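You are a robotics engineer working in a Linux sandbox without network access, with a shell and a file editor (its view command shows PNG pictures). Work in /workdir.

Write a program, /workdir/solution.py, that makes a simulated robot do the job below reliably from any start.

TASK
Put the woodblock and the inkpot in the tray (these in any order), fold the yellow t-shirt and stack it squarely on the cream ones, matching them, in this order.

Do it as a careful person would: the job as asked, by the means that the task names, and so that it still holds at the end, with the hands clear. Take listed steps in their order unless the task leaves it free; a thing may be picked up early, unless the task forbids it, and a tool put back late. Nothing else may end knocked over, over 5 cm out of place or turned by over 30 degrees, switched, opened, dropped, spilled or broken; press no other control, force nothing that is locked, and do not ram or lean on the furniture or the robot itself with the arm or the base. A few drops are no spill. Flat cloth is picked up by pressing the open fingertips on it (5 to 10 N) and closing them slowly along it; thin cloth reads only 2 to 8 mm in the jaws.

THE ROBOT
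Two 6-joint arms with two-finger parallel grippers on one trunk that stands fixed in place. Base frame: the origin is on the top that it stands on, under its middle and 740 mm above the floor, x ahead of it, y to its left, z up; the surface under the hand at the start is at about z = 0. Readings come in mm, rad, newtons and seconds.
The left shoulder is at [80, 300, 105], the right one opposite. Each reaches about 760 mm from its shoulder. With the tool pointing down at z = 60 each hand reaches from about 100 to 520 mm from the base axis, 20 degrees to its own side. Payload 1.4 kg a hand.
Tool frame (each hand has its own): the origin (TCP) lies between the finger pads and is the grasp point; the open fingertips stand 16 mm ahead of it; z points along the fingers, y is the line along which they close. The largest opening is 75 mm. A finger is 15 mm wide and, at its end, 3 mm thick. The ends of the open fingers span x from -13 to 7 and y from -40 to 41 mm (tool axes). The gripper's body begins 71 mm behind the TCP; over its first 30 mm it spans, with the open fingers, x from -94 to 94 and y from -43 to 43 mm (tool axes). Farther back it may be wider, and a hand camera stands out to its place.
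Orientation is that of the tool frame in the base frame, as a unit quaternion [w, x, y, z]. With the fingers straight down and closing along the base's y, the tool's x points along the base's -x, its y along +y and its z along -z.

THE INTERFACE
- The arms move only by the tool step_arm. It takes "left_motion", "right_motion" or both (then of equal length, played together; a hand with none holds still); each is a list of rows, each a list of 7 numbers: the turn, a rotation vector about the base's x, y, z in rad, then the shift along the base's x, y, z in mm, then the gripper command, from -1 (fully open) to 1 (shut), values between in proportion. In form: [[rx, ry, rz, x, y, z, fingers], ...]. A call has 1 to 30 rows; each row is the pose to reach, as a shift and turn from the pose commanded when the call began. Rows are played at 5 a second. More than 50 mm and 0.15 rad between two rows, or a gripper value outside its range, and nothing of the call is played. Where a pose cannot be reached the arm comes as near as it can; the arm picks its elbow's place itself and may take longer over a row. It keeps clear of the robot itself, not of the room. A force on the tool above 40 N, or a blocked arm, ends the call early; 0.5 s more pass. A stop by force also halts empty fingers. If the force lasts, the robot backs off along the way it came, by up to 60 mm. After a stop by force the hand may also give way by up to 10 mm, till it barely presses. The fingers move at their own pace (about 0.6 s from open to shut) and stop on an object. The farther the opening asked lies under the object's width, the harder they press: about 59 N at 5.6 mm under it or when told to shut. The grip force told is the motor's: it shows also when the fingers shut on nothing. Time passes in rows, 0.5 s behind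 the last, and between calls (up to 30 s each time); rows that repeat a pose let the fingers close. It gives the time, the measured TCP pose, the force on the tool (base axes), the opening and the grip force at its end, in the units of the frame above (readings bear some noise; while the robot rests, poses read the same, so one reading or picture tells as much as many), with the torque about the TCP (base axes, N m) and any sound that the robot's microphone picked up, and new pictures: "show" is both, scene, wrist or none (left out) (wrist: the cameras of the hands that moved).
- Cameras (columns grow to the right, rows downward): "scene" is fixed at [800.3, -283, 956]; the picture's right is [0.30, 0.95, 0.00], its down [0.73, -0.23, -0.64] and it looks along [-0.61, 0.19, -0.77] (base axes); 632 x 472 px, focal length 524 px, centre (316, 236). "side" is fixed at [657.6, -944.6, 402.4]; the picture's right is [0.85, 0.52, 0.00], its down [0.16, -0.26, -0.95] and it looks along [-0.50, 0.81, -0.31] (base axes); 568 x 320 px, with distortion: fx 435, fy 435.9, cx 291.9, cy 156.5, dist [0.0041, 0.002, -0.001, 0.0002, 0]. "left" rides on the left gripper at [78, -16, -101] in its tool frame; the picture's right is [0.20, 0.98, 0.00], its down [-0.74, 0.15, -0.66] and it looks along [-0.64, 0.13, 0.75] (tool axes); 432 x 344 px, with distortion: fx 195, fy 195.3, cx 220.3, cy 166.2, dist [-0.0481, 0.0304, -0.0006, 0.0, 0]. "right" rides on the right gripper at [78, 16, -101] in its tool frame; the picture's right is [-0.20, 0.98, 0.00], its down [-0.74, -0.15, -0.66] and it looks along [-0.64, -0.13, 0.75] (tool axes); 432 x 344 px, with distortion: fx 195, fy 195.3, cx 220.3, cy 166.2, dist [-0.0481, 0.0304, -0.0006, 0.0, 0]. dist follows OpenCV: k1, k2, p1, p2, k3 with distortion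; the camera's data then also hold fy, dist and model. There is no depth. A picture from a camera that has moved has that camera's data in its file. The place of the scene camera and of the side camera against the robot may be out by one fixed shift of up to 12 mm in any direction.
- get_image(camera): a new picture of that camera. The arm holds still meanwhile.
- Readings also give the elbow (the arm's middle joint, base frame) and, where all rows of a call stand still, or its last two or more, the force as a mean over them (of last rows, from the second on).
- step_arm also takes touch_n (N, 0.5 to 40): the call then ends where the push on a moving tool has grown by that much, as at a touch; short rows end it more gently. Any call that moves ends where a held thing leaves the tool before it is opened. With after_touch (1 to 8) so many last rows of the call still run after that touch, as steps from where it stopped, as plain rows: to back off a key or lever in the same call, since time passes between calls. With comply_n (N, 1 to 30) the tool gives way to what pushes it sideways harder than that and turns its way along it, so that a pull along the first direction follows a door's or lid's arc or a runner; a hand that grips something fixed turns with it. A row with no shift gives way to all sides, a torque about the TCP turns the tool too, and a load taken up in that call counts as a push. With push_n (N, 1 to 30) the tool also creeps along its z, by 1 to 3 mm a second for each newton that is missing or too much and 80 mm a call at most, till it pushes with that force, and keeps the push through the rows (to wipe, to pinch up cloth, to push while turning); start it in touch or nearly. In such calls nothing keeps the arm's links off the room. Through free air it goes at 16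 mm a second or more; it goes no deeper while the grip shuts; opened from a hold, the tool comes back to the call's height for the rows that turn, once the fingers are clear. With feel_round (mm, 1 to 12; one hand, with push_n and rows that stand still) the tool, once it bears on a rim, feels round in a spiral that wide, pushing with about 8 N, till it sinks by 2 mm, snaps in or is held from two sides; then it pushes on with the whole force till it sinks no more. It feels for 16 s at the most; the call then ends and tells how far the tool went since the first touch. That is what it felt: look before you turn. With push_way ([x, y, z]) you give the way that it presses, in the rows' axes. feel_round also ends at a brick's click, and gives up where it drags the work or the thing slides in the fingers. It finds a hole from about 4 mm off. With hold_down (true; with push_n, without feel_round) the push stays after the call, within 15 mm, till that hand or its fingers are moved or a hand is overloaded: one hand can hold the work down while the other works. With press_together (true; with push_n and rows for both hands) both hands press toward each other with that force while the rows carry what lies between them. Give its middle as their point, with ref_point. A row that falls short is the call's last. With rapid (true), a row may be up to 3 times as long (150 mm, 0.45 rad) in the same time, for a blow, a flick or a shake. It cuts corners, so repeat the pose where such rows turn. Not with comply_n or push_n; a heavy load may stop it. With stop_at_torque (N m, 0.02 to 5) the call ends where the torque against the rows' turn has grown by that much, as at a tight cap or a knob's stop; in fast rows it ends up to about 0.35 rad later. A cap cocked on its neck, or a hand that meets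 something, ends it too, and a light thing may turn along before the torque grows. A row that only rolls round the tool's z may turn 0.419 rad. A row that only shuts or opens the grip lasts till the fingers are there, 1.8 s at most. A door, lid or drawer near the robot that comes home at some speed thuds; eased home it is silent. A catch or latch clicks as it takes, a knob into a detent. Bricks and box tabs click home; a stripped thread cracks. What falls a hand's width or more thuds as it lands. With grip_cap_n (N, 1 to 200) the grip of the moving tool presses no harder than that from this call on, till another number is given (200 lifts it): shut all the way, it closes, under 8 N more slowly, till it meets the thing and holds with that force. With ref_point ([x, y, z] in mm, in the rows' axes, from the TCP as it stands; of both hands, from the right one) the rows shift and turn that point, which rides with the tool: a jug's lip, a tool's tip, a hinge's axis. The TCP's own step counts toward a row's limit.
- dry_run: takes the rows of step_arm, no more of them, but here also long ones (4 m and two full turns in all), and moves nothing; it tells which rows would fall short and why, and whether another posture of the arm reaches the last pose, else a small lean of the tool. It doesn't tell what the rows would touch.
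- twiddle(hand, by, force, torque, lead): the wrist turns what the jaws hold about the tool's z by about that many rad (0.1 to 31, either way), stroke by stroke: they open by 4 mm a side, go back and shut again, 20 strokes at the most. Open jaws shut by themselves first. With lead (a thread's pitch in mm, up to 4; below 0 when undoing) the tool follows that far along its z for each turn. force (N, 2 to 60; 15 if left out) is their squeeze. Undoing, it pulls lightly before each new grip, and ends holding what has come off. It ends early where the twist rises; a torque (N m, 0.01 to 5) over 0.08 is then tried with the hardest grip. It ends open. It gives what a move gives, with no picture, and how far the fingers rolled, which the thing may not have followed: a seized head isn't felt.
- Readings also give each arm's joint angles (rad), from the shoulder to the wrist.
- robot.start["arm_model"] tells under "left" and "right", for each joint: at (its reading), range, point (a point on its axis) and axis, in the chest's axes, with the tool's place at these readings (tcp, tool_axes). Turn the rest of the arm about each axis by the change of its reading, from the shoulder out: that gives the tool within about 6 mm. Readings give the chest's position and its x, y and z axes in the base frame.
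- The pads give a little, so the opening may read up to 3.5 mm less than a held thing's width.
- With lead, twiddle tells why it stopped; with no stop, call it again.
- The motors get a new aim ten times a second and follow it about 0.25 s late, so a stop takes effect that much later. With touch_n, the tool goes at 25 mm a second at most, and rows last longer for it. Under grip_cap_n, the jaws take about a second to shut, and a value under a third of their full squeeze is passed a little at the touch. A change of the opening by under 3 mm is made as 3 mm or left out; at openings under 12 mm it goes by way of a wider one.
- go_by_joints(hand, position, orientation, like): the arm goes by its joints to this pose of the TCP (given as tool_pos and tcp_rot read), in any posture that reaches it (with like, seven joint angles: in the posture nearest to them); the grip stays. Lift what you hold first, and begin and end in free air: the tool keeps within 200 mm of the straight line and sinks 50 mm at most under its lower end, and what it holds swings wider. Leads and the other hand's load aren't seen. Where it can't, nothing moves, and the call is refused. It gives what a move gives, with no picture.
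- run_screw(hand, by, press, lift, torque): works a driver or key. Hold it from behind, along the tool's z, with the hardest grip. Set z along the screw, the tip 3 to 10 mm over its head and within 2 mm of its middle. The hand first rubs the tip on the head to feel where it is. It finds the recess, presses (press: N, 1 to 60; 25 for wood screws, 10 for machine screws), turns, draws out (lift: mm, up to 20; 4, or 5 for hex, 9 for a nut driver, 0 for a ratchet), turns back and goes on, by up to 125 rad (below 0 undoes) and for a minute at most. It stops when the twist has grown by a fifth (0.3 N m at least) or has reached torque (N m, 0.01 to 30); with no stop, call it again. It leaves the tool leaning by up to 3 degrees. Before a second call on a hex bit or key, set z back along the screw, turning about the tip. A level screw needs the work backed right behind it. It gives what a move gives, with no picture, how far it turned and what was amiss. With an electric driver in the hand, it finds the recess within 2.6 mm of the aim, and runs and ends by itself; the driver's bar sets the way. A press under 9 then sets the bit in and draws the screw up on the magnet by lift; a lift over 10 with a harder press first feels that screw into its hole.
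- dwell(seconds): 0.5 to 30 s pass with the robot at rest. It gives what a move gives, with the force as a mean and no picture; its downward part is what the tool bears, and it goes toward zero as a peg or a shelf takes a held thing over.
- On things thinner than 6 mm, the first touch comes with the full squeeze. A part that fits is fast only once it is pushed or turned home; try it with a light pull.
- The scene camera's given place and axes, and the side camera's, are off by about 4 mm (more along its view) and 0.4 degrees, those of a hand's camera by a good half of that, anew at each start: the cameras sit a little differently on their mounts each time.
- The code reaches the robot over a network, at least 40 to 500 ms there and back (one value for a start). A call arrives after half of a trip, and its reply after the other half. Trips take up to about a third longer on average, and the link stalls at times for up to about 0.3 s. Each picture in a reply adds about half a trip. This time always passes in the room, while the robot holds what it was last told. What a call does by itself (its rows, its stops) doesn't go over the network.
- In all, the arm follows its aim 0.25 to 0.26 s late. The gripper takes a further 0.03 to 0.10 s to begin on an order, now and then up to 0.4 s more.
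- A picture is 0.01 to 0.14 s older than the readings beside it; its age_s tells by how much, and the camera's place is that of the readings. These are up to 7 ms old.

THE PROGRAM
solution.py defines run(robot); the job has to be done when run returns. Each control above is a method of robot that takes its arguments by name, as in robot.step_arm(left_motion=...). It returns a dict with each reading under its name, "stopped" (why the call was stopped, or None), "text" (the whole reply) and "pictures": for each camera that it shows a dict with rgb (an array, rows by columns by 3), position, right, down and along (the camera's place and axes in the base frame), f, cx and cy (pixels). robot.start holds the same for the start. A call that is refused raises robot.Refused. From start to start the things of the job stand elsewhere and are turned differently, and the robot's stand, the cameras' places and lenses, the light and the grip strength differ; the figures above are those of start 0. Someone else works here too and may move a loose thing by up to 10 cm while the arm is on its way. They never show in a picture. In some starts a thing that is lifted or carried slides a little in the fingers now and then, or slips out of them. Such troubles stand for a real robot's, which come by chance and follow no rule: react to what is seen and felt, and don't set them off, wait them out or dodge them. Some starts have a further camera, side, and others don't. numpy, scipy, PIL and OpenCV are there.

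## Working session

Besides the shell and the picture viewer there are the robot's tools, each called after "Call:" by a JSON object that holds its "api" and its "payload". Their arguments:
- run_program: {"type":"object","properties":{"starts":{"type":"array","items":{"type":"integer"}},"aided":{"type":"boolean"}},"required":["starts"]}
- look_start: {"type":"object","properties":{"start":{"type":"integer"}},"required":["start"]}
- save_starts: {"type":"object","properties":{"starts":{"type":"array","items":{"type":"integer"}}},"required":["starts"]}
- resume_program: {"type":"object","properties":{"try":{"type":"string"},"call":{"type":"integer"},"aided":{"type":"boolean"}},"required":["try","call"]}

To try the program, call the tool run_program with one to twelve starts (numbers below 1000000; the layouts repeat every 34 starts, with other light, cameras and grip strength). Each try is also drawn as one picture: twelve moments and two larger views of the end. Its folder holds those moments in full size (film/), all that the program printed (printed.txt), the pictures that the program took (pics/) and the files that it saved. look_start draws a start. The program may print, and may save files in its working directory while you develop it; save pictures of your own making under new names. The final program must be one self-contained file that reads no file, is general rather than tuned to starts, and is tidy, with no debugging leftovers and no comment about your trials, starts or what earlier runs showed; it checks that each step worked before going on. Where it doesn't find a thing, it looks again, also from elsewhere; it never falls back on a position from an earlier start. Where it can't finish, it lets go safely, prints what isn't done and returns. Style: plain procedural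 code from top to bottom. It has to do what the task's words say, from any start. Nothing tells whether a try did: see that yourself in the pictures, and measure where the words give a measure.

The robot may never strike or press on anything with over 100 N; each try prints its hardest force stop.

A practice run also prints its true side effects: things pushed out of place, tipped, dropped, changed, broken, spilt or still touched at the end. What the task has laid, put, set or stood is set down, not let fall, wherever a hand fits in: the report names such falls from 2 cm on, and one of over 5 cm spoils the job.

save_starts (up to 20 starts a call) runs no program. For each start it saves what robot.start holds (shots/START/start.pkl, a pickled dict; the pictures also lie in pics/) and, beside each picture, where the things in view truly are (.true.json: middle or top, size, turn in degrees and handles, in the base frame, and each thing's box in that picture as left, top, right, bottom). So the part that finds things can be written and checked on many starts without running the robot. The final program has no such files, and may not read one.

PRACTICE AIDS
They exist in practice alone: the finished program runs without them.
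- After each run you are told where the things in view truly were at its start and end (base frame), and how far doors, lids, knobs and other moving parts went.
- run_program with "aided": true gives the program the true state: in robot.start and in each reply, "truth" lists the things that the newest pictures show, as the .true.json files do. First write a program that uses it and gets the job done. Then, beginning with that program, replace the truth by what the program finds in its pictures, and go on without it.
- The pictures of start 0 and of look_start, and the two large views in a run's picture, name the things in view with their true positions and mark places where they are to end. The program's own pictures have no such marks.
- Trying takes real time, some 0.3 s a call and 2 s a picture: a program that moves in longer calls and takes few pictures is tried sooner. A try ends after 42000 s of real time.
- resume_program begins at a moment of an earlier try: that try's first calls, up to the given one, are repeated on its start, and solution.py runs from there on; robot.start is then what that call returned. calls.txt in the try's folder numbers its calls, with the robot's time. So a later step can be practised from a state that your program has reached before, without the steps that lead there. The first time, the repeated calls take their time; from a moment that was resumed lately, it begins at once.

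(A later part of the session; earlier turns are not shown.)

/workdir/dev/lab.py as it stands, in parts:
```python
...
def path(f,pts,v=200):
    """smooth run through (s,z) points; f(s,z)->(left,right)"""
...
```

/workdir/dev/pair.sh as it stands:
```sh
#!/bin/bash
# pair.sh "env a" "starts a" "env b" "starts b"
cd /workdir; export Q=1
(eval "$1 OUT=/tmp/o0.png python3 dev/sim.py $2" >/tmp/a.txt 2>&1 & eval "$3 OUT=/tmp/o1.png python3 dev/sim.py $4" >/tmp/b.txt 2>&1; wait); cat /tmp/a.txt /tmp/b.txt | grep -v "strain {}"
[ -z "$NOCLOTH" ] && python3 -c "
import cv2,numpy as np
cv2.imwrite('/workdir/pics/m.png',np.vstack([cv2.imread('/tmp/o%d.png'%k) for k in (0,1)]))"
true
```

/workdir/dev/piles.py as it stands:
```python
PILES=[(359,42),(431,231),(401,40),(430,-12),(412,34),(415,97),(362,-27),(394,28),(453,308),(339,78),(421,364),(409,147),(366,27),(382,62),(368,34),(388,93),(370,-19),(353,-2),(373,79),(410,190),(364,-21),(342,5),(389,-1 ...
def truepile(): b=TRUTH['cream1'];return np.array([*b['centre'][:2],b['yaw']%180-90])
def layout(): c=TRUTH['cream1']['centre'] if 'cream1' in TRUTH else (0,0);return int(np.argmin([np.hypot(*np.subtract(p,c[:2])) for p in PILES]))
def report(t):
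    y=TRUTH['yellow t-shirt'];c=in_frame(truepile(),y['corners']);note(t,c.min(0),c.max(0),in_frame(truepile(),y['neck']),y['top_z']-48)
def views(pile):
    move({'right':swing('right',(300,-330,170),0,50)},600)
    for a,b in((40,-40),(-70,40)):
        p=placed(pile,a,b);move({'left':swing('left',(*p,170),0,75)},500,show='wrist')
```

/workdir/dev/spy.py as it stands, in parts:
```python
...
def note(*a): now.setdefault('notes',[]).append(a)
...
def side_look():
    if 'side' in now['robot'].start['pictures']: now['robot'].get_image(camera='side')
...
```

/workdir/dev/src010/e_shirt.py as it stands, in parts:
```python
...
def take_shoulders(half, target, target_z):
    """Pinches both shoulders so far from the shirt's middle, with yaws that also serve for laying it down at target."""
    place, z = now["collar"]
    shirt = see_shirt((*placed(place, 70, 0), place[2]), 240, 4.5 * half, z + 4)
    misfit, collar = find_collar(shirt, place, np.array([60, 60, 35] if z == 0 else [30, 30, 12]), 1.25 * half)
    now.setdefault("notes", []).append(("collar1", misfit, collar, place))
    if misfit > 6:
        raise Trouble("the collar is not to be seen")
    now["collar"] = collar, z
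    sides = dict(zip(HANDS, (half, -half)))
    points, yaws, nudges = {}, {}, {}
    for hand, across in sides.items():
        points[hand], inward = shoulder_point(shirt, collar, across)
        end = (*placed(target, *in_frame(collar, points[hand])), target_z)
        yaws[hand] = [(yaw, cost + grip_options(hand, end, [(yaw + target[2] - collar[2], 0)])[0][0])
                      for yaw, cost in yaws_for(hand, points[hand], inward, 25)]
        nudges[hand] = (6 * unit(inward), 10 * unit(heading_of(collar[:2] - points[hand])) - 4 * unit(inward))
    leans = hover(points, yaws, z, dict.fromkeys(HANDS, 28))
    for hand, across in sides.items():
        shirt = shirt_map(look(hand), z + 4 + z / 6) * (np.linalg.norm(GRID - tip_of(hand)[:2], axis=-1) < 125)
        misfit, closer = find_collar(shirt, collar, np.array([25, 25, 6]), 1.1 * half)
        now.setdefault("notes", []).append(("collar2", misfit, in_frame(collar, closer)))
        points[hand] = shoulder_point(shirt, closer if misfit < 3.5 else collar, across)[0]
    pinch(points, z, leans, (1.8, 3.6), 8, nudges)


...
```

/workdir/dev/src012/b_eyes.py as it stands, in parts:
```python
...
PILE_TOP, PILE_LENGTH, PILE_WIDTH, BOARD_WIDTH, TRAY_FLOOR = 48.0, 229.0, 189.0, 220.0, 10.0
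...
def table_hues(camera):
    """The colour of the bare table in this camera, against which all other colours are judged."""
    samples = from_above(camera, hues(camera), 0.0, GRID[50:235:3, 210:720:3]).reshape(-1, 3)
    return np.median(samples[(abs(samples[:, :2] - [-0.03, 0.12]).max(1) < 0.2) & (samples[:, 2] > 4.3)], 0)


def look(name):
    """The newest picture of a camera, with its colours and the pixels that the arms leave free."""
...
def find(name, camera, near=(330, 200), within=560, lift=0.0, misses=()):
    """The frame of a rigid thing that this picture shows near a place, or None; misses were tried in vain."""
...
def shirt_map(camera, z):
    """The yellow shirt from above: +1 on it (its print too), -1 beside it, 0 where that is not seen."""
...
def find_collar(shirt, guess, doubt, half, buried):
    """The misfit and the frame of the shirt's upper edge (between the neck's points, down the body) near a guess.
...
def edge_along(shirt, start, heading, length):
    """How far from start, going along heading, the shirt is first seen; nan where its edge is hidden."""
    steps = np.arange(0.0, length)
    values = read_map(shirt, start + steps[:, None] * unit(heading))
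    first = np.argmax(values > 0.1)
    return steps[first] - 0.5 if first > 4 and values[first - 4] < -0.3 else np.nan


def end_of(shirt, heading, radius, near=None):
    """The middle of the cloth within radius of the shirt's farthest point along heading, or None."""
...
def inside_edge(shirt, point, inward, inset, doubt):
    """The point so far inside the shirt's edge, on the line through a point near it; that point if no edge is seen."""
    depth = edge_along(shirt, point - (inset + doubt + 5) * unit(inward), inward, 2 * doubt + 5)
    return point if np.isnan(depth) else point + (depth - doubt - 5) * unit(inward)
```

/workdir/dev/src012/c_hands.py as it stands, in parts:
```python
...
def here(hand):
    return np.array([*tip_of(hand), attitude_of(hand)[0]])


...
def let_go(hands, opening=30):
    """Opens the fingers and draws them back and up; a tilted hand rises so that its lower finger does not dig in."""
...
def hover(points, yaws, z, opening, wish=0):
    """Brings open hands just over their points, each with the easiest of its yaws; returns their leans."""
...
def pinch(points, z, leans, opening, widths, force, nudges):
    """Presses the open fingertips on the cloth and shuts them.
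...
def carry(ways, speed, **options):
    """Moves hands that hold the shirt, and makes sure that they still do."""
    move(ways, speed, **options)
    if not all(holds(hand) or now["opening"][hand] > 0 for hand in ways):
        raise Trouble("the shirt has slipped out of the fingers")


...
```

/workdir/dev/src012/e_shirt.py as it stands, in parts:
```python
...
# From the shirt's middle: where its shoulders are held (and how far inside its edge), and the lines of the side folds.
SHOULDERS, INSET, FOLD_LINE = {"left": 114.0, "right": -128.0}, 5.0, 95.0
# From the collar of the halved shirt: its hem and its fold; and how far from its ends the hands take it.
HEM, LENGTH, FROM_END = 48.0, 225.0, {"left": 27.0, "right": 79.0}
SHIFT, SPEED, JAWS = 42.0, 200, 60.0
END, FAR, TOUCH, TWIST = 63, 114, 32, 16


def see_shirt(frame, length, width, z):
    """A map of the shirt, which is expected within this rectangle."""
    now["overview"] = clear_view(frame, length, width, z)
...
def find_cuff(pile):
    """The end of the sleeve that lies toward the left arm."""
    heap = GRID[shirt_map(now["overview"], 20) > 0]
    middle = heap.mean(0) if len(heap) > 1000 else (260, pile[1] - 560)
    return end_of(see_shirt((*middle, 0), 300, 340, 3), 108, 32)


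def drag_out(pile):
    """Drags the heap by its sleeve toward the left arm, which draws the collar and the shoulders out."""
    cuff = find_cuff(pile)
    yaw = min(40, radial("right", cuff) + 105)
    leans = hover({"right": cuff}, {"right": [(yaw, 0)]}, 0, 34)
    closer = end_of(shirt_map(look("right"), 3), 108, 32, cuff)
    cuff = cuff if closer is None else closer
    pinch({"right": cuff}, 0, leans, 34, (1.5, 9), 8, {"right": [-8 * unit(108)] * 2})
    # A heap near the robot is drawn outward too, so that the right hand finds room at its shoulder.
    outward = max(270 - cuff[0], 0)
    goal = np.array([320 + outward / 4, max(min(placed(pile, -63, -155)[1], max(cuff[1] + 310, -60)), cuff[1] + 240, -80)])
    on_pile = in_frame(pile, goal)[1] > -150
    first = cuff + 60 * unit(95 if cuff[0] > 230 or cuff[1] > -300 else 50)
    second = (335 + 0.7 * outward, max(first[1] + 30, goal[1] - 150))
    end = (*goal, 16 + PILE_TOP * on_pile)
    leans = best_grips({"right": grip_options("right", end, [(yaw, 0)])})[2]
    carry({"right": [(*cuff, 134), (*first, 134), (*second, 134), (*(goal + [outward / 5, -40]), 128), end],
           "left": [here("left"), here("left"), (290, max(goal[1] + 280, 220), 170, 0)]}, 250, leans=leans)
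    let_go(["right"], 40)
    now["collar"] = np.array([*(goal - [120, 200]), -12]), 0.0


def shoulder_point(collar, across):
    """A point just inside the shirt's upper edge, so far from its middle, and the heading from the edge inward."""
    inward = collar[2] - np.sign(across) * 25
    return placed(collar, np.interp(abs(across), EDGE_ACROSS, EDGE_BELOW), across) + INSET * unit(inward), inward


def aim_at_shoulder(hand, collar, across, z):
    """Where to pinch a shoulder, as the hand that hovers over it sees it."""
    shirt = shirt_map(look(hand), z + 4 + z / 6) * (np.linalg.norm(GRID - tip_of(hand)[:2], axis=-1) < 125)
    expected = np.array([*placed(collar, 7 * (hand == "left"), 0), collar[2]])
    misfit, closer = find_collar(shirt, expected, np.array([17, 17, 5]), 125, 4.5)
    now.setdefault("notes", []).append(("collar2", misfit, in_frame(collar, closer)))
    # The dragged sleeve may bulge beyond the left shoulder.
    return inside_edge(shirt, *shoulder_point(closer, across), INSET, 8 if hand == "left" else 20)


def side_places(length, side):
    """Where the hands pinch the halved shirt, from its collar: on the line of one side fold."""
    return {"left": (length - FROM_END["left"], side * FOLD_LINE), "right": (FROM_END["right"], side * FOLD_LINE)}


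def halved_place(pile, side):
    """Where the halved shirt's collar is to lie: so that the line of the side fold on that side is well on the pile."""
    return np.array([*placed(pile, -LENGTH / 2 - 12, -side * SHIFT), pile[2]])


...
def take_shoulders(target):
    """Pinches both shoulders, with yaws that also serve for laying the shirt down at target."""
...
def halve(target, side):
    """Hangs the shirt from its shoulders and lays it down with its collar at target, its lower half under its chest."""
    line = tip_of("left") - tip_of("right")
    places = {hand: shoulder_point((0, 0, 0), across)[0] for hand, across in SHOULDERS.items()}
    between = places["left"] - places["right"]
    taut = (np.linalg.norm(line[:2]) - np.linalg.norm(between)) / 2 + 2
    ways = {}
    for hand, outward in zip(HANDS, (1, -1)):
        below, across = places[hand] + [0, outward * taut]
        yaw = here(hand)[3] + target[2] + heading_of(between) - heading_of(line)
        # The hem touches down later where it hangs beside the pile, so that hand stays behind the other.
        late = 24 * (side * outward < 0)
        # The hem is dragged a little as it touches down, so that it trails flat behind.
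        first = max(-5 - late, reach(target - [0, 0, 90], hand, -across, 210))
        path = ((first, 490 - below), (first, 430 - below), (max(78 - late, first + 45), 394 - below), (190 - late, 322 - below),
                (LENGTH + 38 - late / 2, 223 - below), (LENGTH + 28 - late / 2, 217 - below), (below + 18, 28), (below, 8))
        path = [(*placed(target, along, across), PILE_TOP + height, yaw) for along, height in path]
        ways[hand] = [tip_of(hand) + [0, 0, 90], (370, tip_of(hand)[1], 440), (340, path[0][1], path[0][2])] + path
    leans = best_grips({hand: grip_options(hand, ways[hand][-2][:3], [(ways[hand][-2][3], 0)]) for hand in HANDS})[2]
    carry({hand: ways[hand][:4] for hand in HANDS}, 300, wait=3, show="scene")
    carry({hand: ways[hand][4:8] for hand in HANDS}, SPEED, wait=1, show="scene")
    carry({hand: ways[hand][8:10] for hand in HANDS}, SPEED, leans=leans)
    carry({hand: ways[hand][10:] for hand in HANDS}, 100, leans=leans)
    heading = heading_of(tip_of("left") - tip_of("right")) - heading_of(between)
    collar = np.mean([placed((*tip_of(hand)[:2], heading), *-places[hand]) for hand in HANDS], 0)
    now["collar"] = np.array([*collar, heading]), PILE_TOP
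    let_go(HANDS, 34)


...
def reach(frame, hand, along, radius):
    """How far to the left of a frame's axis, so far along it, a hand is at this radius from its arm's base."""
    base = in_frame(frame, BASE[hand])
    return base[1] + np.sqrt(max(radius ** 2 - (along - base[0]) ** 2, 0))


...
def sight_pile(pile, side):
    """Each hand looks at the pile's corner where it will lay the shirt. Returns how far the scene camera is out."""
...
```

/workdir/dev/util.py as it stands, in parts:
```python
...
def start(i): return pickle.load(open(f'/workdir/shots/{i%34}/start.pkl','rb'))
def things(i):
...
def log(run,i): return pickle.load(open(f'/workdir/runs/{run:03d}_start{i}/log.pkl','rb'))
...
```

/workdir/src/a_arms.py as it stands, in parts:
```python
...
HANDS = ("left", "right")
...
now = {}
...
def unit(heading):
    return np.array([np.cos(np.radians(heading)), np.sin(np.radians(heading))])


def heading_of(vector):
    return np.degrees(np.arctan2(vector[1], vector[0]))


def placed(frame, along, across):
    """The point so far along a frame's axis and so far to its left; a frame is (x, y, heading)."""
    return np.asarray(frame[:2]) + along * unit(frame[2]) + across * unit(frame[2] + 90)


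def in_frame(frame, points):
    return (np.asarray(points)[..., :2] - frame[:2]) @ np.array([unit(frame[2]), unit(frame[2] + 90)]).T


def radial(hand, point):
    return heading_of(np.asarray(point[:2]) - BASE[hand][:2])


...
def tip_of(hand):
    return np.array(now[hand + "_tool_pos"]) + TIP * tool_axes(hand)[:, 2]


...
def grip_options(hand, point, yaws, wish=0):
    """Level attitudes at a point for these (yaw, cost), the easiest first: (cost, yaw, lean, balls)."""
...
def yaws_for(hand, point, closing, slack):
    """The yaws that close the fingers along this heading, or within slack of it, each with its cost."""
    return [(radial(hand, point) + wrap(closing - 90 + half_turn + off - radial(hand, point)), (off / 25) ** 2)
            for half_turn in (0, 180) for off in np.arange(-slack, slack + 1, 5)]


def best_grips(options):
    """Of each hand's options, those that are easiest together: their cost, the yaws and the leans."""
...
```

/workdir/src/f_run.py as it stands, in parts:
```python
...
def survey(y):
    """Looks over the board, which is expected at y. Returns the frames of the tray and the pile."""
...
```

View /workdir/pics/m.png

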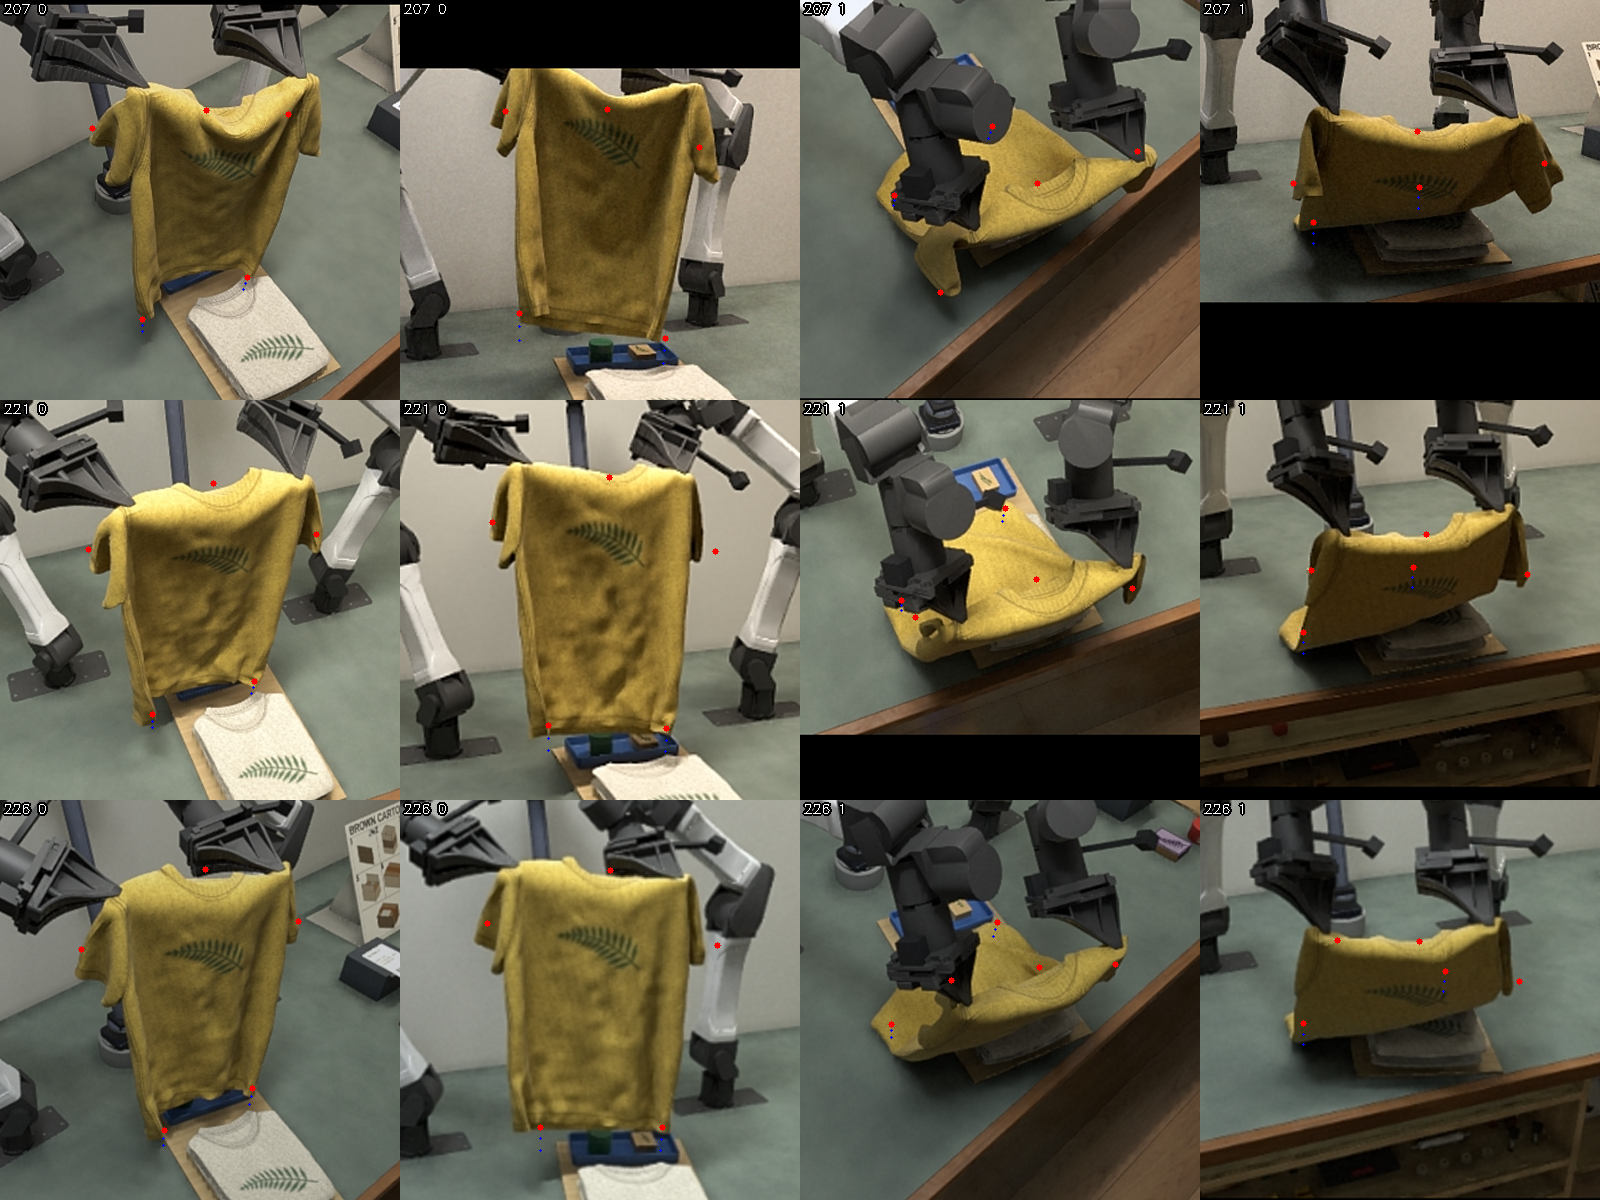

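```bash
cd /workdir; python3 - <<'E'
import sys;sys.path.insert(0,'dev')
import util
L=util.log(12,226)
for n in (21,27,38): print(L[n]['r']['text'][:900]);print()
for i in (204,205,207,210,212,214,215,217,221,223,226,233):
    L=util.log(12,i);t=0;o=[]
    for e in L:
        if e['args'] and 'push_n' in e['args']: o.append('%s %.1f'%(e['tag'][:7],e['r']['time_s']-t))
        t=e['r'].get('time_s') or t
    print(i,o)
E
python3 - <<'E'
import sys;sys.path.insert(0,'/workdir/dev')
import util,numpy as np
for i in range(34):
    T=util.things(i);y=T['yellow t-shirt'];p=T['cream1'];c=y['own_corners'][2]
    print(i,'pile',p['centre'][:2],round(p['yaw']%180-90),'cuff',c[:2],'gap',round(p['centre'][1]-110-c[1]),'heap yaw',round(np.degrees(np.arctan2(y['neck'][1]-y['centre'][1],y['neck'][0]-y['centre'][0]))))
E
```

```text
time_s: 48.8
left_tool_pos: [268.0, 354.9, 185.6]
left_tcp_rot: [0.133, -0.125, 0.983, -0.033]
left_force: [0.0, 0.3, 0.2]
left_mean force: [0.31, -0.05, 0.07]
left_moment: [-0.02, -0.01, -0.02]
left_grip_width: 75.0
left_gripper_force: 0.1
left_joint angles: [-0.335, -0.248, 0.0, 1.789, 1.353, 1.452, -0.066]
left_elbow: [17.9, 285.2, 361.0]
right_tool_pos: [173.2, -441.5, 16.4]
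right_tcp_rot: [0.089, -0.34, 0.936, 0.014]
right_force: [-0.2, -0.5, 8.1]
right_mean force: [-0.39, 0.56, 5.92]
right_moment: [-0.03, -0.01, -0.05]
right_grip_width: 2.2
right_gripper_force: 58.0
right_joint angles: [-0.817, -0.314, 0.0, 2.51, 0.901, 1.396, -1.51]
right_elbow: [17.9, -255.0, 355.9]
right joints allow a turn about the tool's z of: [3.84, -0.524]
chest position: [0.1, -0.1, 105.0]
chest axes: [[1.0, 0.0, 0.0001], [0.0, 1.0, -0.0001], [-0.0001, 0.0001, 1.0]]

time_s: 69.2
left_tool_pos: [295.7, -142.8, 20.5]
left_tcp_rot: [0.105, 0.893, 0.409, -0.154]
left_force: [-0.6, 1.0, 9.0]
left_mean force: [0.02, -0.05, 6.63]
left_moment: [0.03, -0.01, -0.01]
left_grip_width: 2.4
left_gripper_force: 57.9
left_joint angles: [1.052, 0.853, 0.0, 1.016, 1.082, 1.244, -1.197]
left_elbow: [167.9, 110.0, 278.9]
right_tool_pos: [190.0, -355.5, 19.3]
right_tcp_rot: [-0.059, 0.672, 0.734, 0.075]
right_force: [0.4, -1.7, 7.1]
right_mean force: [-0.03, -0.76, 8.43]
right_moment: [-0.09, -0.1, -0.03]
right_grip_width: 2.2
right_gripper_force: 42.7
right_joint angles: [-0.778, -0.188, 0.0, 2.48, 0.974, 1.426, 0.695]
right_elbow: [39.1, -279.0, 363.9]
left joints allow a turn about the tool's z of: [0.698, -3.316]
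right joints allow a turn about the tool's z of: [1.222, -0.698]
chest position: [0.1, -0.1, 105.0]
chest axes: [[1.0, 0.0, 0.0001], [0.0, 1.0, -0.0001], [

time_s: 98.2
left_tool_pos: [444.6, 17.8, 65.2]
left_tcp_rot: [0.194, 0.124, 0.972, -0.045]
left_force: [-2.2, 0.5, 13.4]
left_mean force: [-0.57, -0.43, 8.82]
left_moment: [0.03, 0.07, 0.01]
left_grip_width: 6.4
left_gripper_force: 9.6
left_joint angles: [0.639, 0.616, 0.0, 1.26, 0.878, 1.681, 0.363]
left_elbow: [197.9, 197.0, 320.9]
right_tool_pos: [287.0, -300.8, 182.8]
right_tcp_rot: [0.134, -0.002, 0.99, 0.046]
right_force: [-0.1, 0.1, -1.1]
right_mean force: [0.03, 0.12, 0.27]
right_moment: [-0.01, 0.02, 0.02]
right_grip_width: 34.1
right_gripper_force: 0.1
right_joint angles: [-0.072, -0.222, 0.0, 1.78, 1.319, 1.459, -0.061]
right_elbow: [22.0, -296.9, 362.9]
left joints allow a turn about the tool's z of: [2.443, -1.745]
chest position: [0.1, -0.1, 105.0]
chest axes: [[1.0, 0.0, 0.0002], [0.0, 1.0, 0.0], [-0.0002, 0.0, 1.0]]

204 ['drag_ou 2.3', 'take_sh 3.1', 'take_si 7.6', 'take_si 3.2', 'take_si 7.2']
205 ['slide_b 3.0', 'drag_ou 2.3', 'take_sh 3.4', 'take_si 7.7', 'take_si 2.6', 'take_si 2.6', 'take_si 7.6', 'slide_b 3.0']
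207 ['drag_ou 2.5', 'take_sh 7.4', 'take_si 3.9', 'take_si 8.4']
210 ['drag_ou 7.2', 'take_sh 5.0', 'take_si 7.7', 'take_si 2.9']
212 ['slide_b 3.9', 'drag_ou 2.2', 'take_sh 3.6', 'take_si 2.8', 'take_si 3.4', 'take_si 7.6', 'take_si 3.2', 'slide_b 4.0']
214 ['slide_b 4.6', 'drag_ou 3.0', 'take_sh 12.2', 'take_sh 3.2', 'take_si 8.2', 'take_si 8.0', 'slide_b 4.6']
215 ['slide_b 2.3', 'drag_ou 2.6', 'take_sh 7.3', 'take_si 7.9', 'take_si 8.1', 'slide_b 2.1']
217 ['drag_ou 2.2', 'take_sh 7.0', 'take_si 7.8', 'take_si 3.9']
221 ['drag_ou 2.5', 'take_sh 3.3', 'take_si 7.8', 'take_si 7.8']
223 ['drag_ou 7.4', 'take_sh 7.3', 'take_si 2.9', 'take_si 7.8']
226 ['drag_ou 2.9', 'take_sh 7.5', 'take_si 7.7', 'take_si 7.6']
233 ['slide_b 5.0', 'drag_ou 2.0', 'take_sh 7.0', 'take_si 4.2', 'take_si 4.2', 'take_si 3.7', 'take_si 3.7', 'take_si 12.1', 'slide_b 4.8']
0 pile [359.0, 42.0] -2 cuff [239.0, -441.0] gap 373 heap yaw 153
1 pile [431.0, 231.0] -18 cuff [300.0, -219.0] gap 340 heap yaw 167
2 pile [401.0, 40.0] 0 cuff [158.0, -467.0] gap 397 heap yaw 147
3 pile [430.0, -12.0] -9 cuff [332.0, -409.0] gap 287 heap yaw 154
4 pile [412.0, 34.0] -2 cuff [248.0, -529.0] gap 453 heap yaw 167
5 pile [415.0, 97.0] 1 cuff [247.0, -362.0] gap 349 heap yaw 177
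6 pile [362.0, -27.0] -12 cuff [175.0, -488.0] gap 351 heap yaw 142
7 pile [394.0, 28.0] -1 cuff [150.0, -427.0] gap 345 heap yaw 173
8 pile [453.0, 308.0] 0 cuff [248.0, -100.0] gap 298 heap yaw 153
9 pile [339.0, 78.0] 7 cuff [150.0, -412.0] gap 380 heap yaw 143
10 pile [421.0, 364.0] 8 cuff [279.0, -103.0] gap 357 heap yaw 175
11 pile [409.0, 147.0] 13 cuff [227.0, -311.0] gap 348 heap yaw 165
12 pile [366.0, 27.0] 2 cuff [177.0, -431.0] gap 348 heap yaw 157
13 pile [382.0, 62.0] -1 cuff [296.0, -385.0] gap 337 heap yaw 151
14 pile [368.0, 34.0] -12 cuff [162.0, -431.0] gap 355 heap yaw 166
15 pile [388.0, 93.0] 14 cuff [267.0, -396.0] gap 379 heap yaw 169
16 pile [370.0, -19.0] -5 cuff [190.0, -560.0] gap 431 heap yaw 165
17 pile [353.0, -2.0] 2 cuff [179.0, -483.0] gap 371 heap yaw 146
18 pile [373.0, 79.0] 9 cuff [266.0, -415.0] gap 384 heap yaw 169
19 pile [410.0, 190.0] -5 cuff [262.0, -274.0] gap 354 heap yaw 166
20 pile [364.0, -21.0] -2 cuff [188.0, -544.0] gap 413 heap yaw 158
21 pile [342.0, 5.0] 7 cuff [103.0, -475.0] gap 370 heap yaw 163
22 pile [389.0, -15.0] -15 cuff [166.0, -443.0] gap 318 heap yaw 151
23 pile [433.0, 110.0] -8 cuff [225.0, -323.0] gap 323 heap yaw 164
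24 pile [404.0, 100.0] 7 cuff [164.0, -415.0] gap 405 heap yaw 156
25 pile [398.0, 7.0] 6 cuff [259.0, -510.0] gap 407 heap yaw 160
26 pile [387.0, 58.0] -4 cuff [249.0, -421.0] gap 369 heap yaw 158
27 pile [371.0, -3.0] -2 cuff [163.0, -507.0] gap 394 heap yaw 163
28 pile [378.0, 4.0] -8 cuff [192.0, -424.0] gap 318 heap yaw 165
29 pile [463.0, 376.0] 3 cuff [277.0, -200.0] gap 466 heap yaw 177
30 pile [370.0, -3.0] -8 cuff [175.0, -484.0] gap 371 heap yaw 165
31 pile [356.0, 91.0] 21 cuff [224.0, -409.0] gap 390 heap yaw 156
32 pile [407.0, 36.0] -2 cuff [165.0, -503.0] gap 429 heap yaw 172
33 pile [402.0, 20.0] -3 cuff [228.0, -440.0] gap 350 heap yaw 145
```

```bash
cd /workdir; python3 - <<'E'
import re
s=open('src/e_shirt.py').read()
a=s.index('def drag_out');b=s.index('def shoulder_point')
s=s[:a]+'''def drag_out(pile):
    """Drags the heap by its sleeve toward the left arm, which draws the collar and the shoulders out."""
    cuff = find_cuff(pile)
    yaw = min(40, radial("right", cuff) + 105) - P["back"]
    leans = hover({"right": cuff}, {"right": [(yaw, 0)]}, 0, 34)
    closer = end_of(shirt_map(look("right"), 3), 108, 32, cuff)
    cuff = cuff if closer is None else closer
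    pinch({"right": cuff}, 0, leans, 34, (1.5, 9), 8, {"right": [-8 * unit(108)] * 2})
    # A heap near the robot is drawn outward too, so that the right hand finds room at its shoulder.
    outward = max(270 - cuff[0], 0)
    goal = np.array([320 + outward / 4, max(min(placed(pile, -63, -155)[1], max(cuff[1] + 310, -60)), cuff[1] + 240, -80)])
    first = cuff + 60 * unit(95 if cuff[0] > 230 or cuff[1] > -300 else 50)
    second = (335 + 0.7 * outward, max(first[1] + 30, goal[1] - 150))
    spots = [(*first, P["top"]), (*second, P["mid"]), (*(goal + [outward / 5, -40]), 128),
             (*goal, 16 + PILE_TOP * (in_frame(pile, goal)[1] > -150))]
    # On its way the hand turns as far as its wrist allows, which takes the twist out of the sleeve.
    way = [(*cuff, P["top"], yaw)] + [(*spot, min(radial("right", spot) + 108, yaw + 170)) for spot in spots]
    leans = best_grips({"right": grip_options("right", spots[-1], [(way[-1][3], 0)])})[2]
    carry({"right": way, "left": [here("left"), here("left"), (290, max(goal[1] + 280, 220), 170, 0)]}, 250, leans=leans)
    let_go(["right"], 40)
    now["collar"] = np.array([*(goal - [120, 180]), -14]), 0.0


'''+s[b:]
a=s.index("        # The hem touches down later where");b=s.index("    heading = heading_of(tip_of(\"left\")")
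s=s[:a]+'''        # The hem touches down later where it hangs beside the pile, so that hand stays behind the other.
        late = P["late"] * (side * outward < 0)
        first = max(P["first"] - late, reach(target - [0, 0, 90], hand, -across, 210))
        path = [(first, 495 - below), (first, 440 - below)]
        path += [(max(along - share * late, first + 45), height - below) for along, height, share in P["path"]]
        path += [(below + 18, 28), (below, 8)]
        path = [(*placed(target, along, across), PILE_TOP + height, yaw) for along, height in path]
        ways[hand] = [tip_of(hand) + [0, 0, 90], (370, tip_of(hand)[1], 440), (340, path[0][1], path[0][2])] + path
    leans = best_grips({hand: grip_options(hand, ways[hand][-2][:3], [(ways[hand][-2][3], 0)]) for hand in HANDS})[2]
    carry({hand: ways[hand][:4] for hand in HANDS}, 300, wait=3, show="scene")
    carry({hand: ways[hand][4:-3] for hand in HANDS}, SPEED, wait=1, show="scene")
    carry({hand: ways[hand][-3:-1] for hand in HANDS}, SPEED, leans=leans)
    carry({hand: ways[hand][-1:] for hand in HANDS}, 100, leans=leans)
'''+s[b:]
s=s.replace('END, FAR, TOUCH, TWIST = 63, 114, 32, 16\n','''END, FAR, TOUCH, TWIST = 63, 114, 32, 16
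DRAG = dict(first=-5, path=((60, 420, 1), (170, 370, 1), (258, 307, 1), (266, 228, 0.3), (256, 217, 0.3)))
LAY = dict(first=42, path=((100, 397, 1), (190, 320, 0.7), (266, 228, 0.3), (256, 217, 0.3)))
P = dict(back=25, top=190, mid=134, late=45, **LAY)
''')
s=s.replace('{"left": 114.0, "right": -128.0}','{"left": 128.0, "right": -128.0}')
s=s.replace('''    expected = np.array([*placed(collar, 7 * (hand == "left"), 0), collar[2]])
    misfit, closer = find_collar(shirt, expected,''','''    misfit, closer = find_collar(shirt, collar,''')
s=s.replace('''    # The dragged sleeve may bulge beyond the left shoulder.
    return inside_edge(shirt, *shoulder_point(closer, across), INSET, 8 if hand == "left" else 20)''','''    return inside_edge(shirt, *shoulder_point(closer, across), INSET, 20)''')
open('src/e_shirt.py','w').write(s)
E
cat > dev/p14.py <<'E'


#        back top mid hold path
VARIANT={0:(25,190,134,128,LAY),2:(45,190,134,128,DRAG),3:(25,190,170,140,LAY),4:(45,190,170,140,DRAG),6:(25,215,150,118,LAY),7:(45,215,150,118,DRAG),
         12:(45,190,134,140,LAY),14:(25,190,134,128,DRAG),16:(45,190,170,128,LAY),17:(25,190,170,140,DRAG),22:(45,215,150,128,LAY),25:(25,215,150,128,DRAG)}
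def main(robot):
    now.update(robot.start, robot=robot, scene=robot.start["pictures"]["scene"], opening=dict.fromkeys(HANDS, 75.0))
    now["table"] = {name: table_hues(robot.start["pictures"][name]) for name in ("scene", *HANDS)}
    now["scene shift"] = np.zeros(3)
    glimpse = find("tray", look("scene"))
    tray, pile = survey(60 if glimpse is None else glimpse[1])
    V=VARIANT[layout()];P.update(back=V[0],top=V[1],mid=V[2],**V[4]);SHOULDERS.update(left=V[3],right=-V[3]);note('variant',V[:4]+('D' if V[4] is DRAG else 'L',))
    side=1;pile = pile + sight_pile(pile, side);target = halved_place(pile, side);note("target", target, PILE_TOP, side)
    drag_out(pile);take_shoulders(target);halve(target,side)
    collar, z = now["collar"]
    shirt = see_shirt((*placed(collar, LENGTH / 2, 0), collar[2]), 280, 360, z + 10);side_look()
    note("lengths", [300 - edge_along(shirt, placed(collar, 300, side * across), collar[2] + 180, 160) for across in (-90,-45,0, 45, 90)], collar)
    p=placed(collar,*side_places(LENGTH,1)['right']);hover({'right':p},{'right':yaws_for('right',p,collar[2]+90,15)},z,JAWS,18)
E
dev/build.sh dev/spy.py dev/piles.py dev/p14.py;  S='SET="find_collar=lambda s,g,d,h,b:(1,g);inside_edge=lambda s,p,i,n,d:p;flaws=lambda p:[]"'; N="variant" NOCLOTH=1 dev/pair.sh "$S" "0 2 3 4 6 7" "$S" "12 14 16 17 22 25"
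```

```text
1153 solution.py
start 0 time 46.6 calls 20 cpu 4.2 {} 
('variant', (25, 190, 134, 128, 'L'))
start 2 time 46.8 calls 20 cpu 4.1 {} 
('variant', (45, 190, 134, 128, 'D'))
start 3 time 46.2 calls 20 cpu 4.3 {} 
('variant', (25, 190, 170, 140, 'L'))
start 4 time 47.0 calls 20 cpu 4.4 {} 
('variant', (45, 190, 170, 140, 'D'))
start 6 time 47.8 calls 20 cpu 4.4 {} 
('variant', (25, 215, 150, 118, 'L'))
   strain {('halve.carry', 'r'): 2.7}
start 7 time 46.4 calls 20 cpu 4.1 {} 
('variant', (45, 215, 150, 118, 'D'))
start 12 time 46.2 calls 20 cpu 4.4 {} 
('variant', (45, 190, 134, 140, 'L'))
start 14 time 46.8 calls 20 cpu 3.9 {('halve.carry', 'right', 'unreach'): -0.03} 
('variant', (25, 190, 134, 128, 'D'))
   strain {('halve.carry', 'r'): 5.3}
start 16 time 46.6 calls 20 cpu 4.0 {} 
('variant', (45, 190, 170, 128, 'L'))
start 17 time 46.2 calls 20 cpu 4.1 {} 
('variant', (25, 190, 170, 140, 'D'))
start 22 time 48.2 calls 20 cpu 4.3 {} 
('variant', (45, 215, 150, 128, 'L'))
   strain {('halve.carry', 'r'): 2.6}
start 25 time 46.8 calls 20 cpu 4.1 {} 
('variant', (25, 215, 150, 128, 'D'))
```

```bash
cd /workdir; cat /tmp/q3.py; S='SET="find_collar=lambda s,g,d,h,b:(1,g);inside_edge=lambda s,p,i,n,d:p;flaws=lambda p:[]"'; sed -i 's/{h:max(v) for h,v in e\[.strain.\].items()},e.get/(e["strain"] if os.environ.get("FULL") else {h:max(v) for h,v in e["strain"].items()}),e.get/' dev/sim.py; FULL=1 L=halve NOCLOTH=1 dev/pair.sh "$S" "14" "$S" "6"
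```

```text
import sys,os;sys.path.insert(0,'/workdir/dev');os.environ['NOCLOTH']='1'
import sim,numpy as np
np.set_printoptions(precision=0,suppress=True,linewidth=220,legacy='1.25')
os.makedirs('/tmp/fkq',exist_ok=True);os.chdir('/tmp/fkq')
g={};exec(compile(open('/workdir/solution.py').read(),'s','exec'),g);exec("find_collar=lambda s,g,d,h,b:(1,g);inside_edge=lambda s,p,i,n,d:p;flaws=lambda p:[]",g)
f=sim.Sim(int(sys.argv[1]),g);g['run'](f)
t=[n for e in g['LOG'] for n in e.get('notes',[]) if n[0]=='target'][0];print(t)
prev=None
for e in g['LOG']:
    if e['tag']=='halve.carry' and 'left_motion' in e['args']:
        print('call')
        for k in range(len(e['args']['left_motion'])):
            o=[]
            for h in('left','right'):
                m=np.array(e['args'][h+'_motion'][k]);R=sim.Rot.from_rotvec(m[:3]).as_matrix()@sim.Rot.from_quat(np.roll(prev[h+'_tcp_rot'],-1)).as_matrix();p=prev[h+'_tool_pos']+m[3:6]+16*R[:,2]
                o.append('%s z%.0f dir %s'%(g['in_frame'](np.array(t[1]),p),p[2],100*R[:,2]))
            if k%2==0 or k==len(e['args']['left_motion'])-1: print('  ',*o)
    if 'left_tool_pos' in e['r']: prev=e['r']
start 14 time 46.8 calls 20 cpu 4.0 {('halve.carry', 'right', 'unreach'): -0.03} 
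halve.carry [235. 160. 502.] [ 153. -108.  505.] {'left': [0.2, 0.1, 0.2, 0.2, 0.3, 0.5, 0.6, 0.8, 1.6, 0.9, 0.8, 0.7, 0.7, 0.7, 0.6, 0.7, 0.7], 'right': [0.0, 0.0, 0.0, 0.1, 0.1, 0.2, 0.3, 0.4, 0.6, 0.6, 0.7, 0.8, 1.1, 1.4, 1.7, 2.3, 9.1]} []
halve.carry [507. 109. 244.] [ 449. -148.  245.] {'left': [0.8, 0.6, 0.6, 0.5, 0.4, 0.3, 0.3, 0.3, 0.3, 0.3, 0.2, 0.2, 0.2], 'right': [5.3, 2.6, 2.0, 1.4, 1.1, 0.8, 0.6, 0.5, 0.3, 0.2, 0.2, 0.2, 0.2]} []
halve.carry [316. 142.  92.] [ 270. -115.   92.] {'left': [0.1, 0.1, 0.1, 0.0, 0.0, 0.0, 0.0], 'right': [0.1, 0.1, 0.0, 0.0, 0.0, 0.0, 0.0]} []
halve.carry [298. 145.  72.] [ 253. -112.   72.] {'left': [0.0, 0.0], 'right': [0.0, 0.0]} []
halve.let_go [298. 145. 117.] [ 253. -112.  117.] None []
   strain {('halve.carry', 'r'): 5.3}
start 6 time 47.8 calls 20 cpu 3.9 {} 
halve.carry [282.  85. 506.] [ 193. -157.  508.] {'left': [0.3, 0.2, 0.2, 0.2, 0.4, 0.5, 0.7, 0.9, 1.5, 1.0, 0.8, 0.8, 0.7, 0.7, 0.7, 0.8], 'right': [0.0, 0.0, 0.0, 0.1, 0.1, 0.2, 0.3, 0.4, 0.6, 0.6, 0.8, 1.0, 1.2, 1.3, 1.8, 2.9]} []
halve.carry [501.  19. 247.] [ 422. -212.  249.] {'left': [0.7, 0.6, 0.5, 0.4, 0.3, 0.3, 0.3, 0.3, 0.2, 0.2, 0.2], 'right': [2.7, 2.7, 1.8, 1.1, 0.7, 0.5, 0.3, 0.2, 0.2, 0.2, 0.2]} []
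halve.carry [311.  73.  92.] [ 244. -160.   92.] {'left': [0.2, 0.1, 0.1, 0.0, 0.0, 0.0, 0.0], 'right': [0.1, 0.1, 0.0, 0.0, 0.0, 0.0, 0.0]} []
halve.carry [294.  78.  72.] [ 227. -155.   72.] {'left': [0.0, 0.0], 'right': [0.0, 0.0]} []
halve.let_go [294.  78. 117.] [ 227. -155.  117.] None []
   strain {('halve.carry', 'r'): 2.7}
```

```bash
cd /workdir; sed -i 's/DRAG = dict(first=-5, path=((60, 420, 1)/DRAG = dict(first=10, path=((70, 420, 1)/; s/hand, -across, 210))/hand, -across, 225))/' src/e_shirt.py; dev/build.sh dev/spy.py dev/piles.py dev/p14.py;  S='SET="find_collar=lambda s,g,d,h,b:(1,g);inside_edge=lambda s,p,i,n,d:p;flaws=lambda p:[]"'; NOCLOTH=1 dev/pair.sh "$S" "0 2 3 4 6 7" "$S" "12 14 16 17 22 25"
```

```text
1153 solution.py
start 0 time 46.6 calls 20 cpu 3.9 {} 
start 2 time 46.8 calls 20 cpu 4.0 {} 
start 3 time 46.2 calls 20 cpu 4.0 {} 
start 4 time 47.0 calls 20 cpu 4.1 {} 
start 6 time 47.6 calls 20 cpu 4.1 {} 
start 7 time 46.4 calls 20 cpu 4.1 {} 
start 12 time 46.2 calls 20 cpu 3.9 {} 
start 14 time 46.8 calls 20 cpu 4.0 {} 
   strain {('halve.carry', 'r'): 2.6}
start 16 time 46.4 calls 20 cpu 3.9 {} 
start 17 time 46.2 calls 20 cpu 4.0 {} 
start 22 time 48.2 calls 20 cpu 4.1 {} 
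   strain {('halve.carry', 'r'): 2.6}
start 25 time 46.8 calls 20 cpu 3.9 {} 
```

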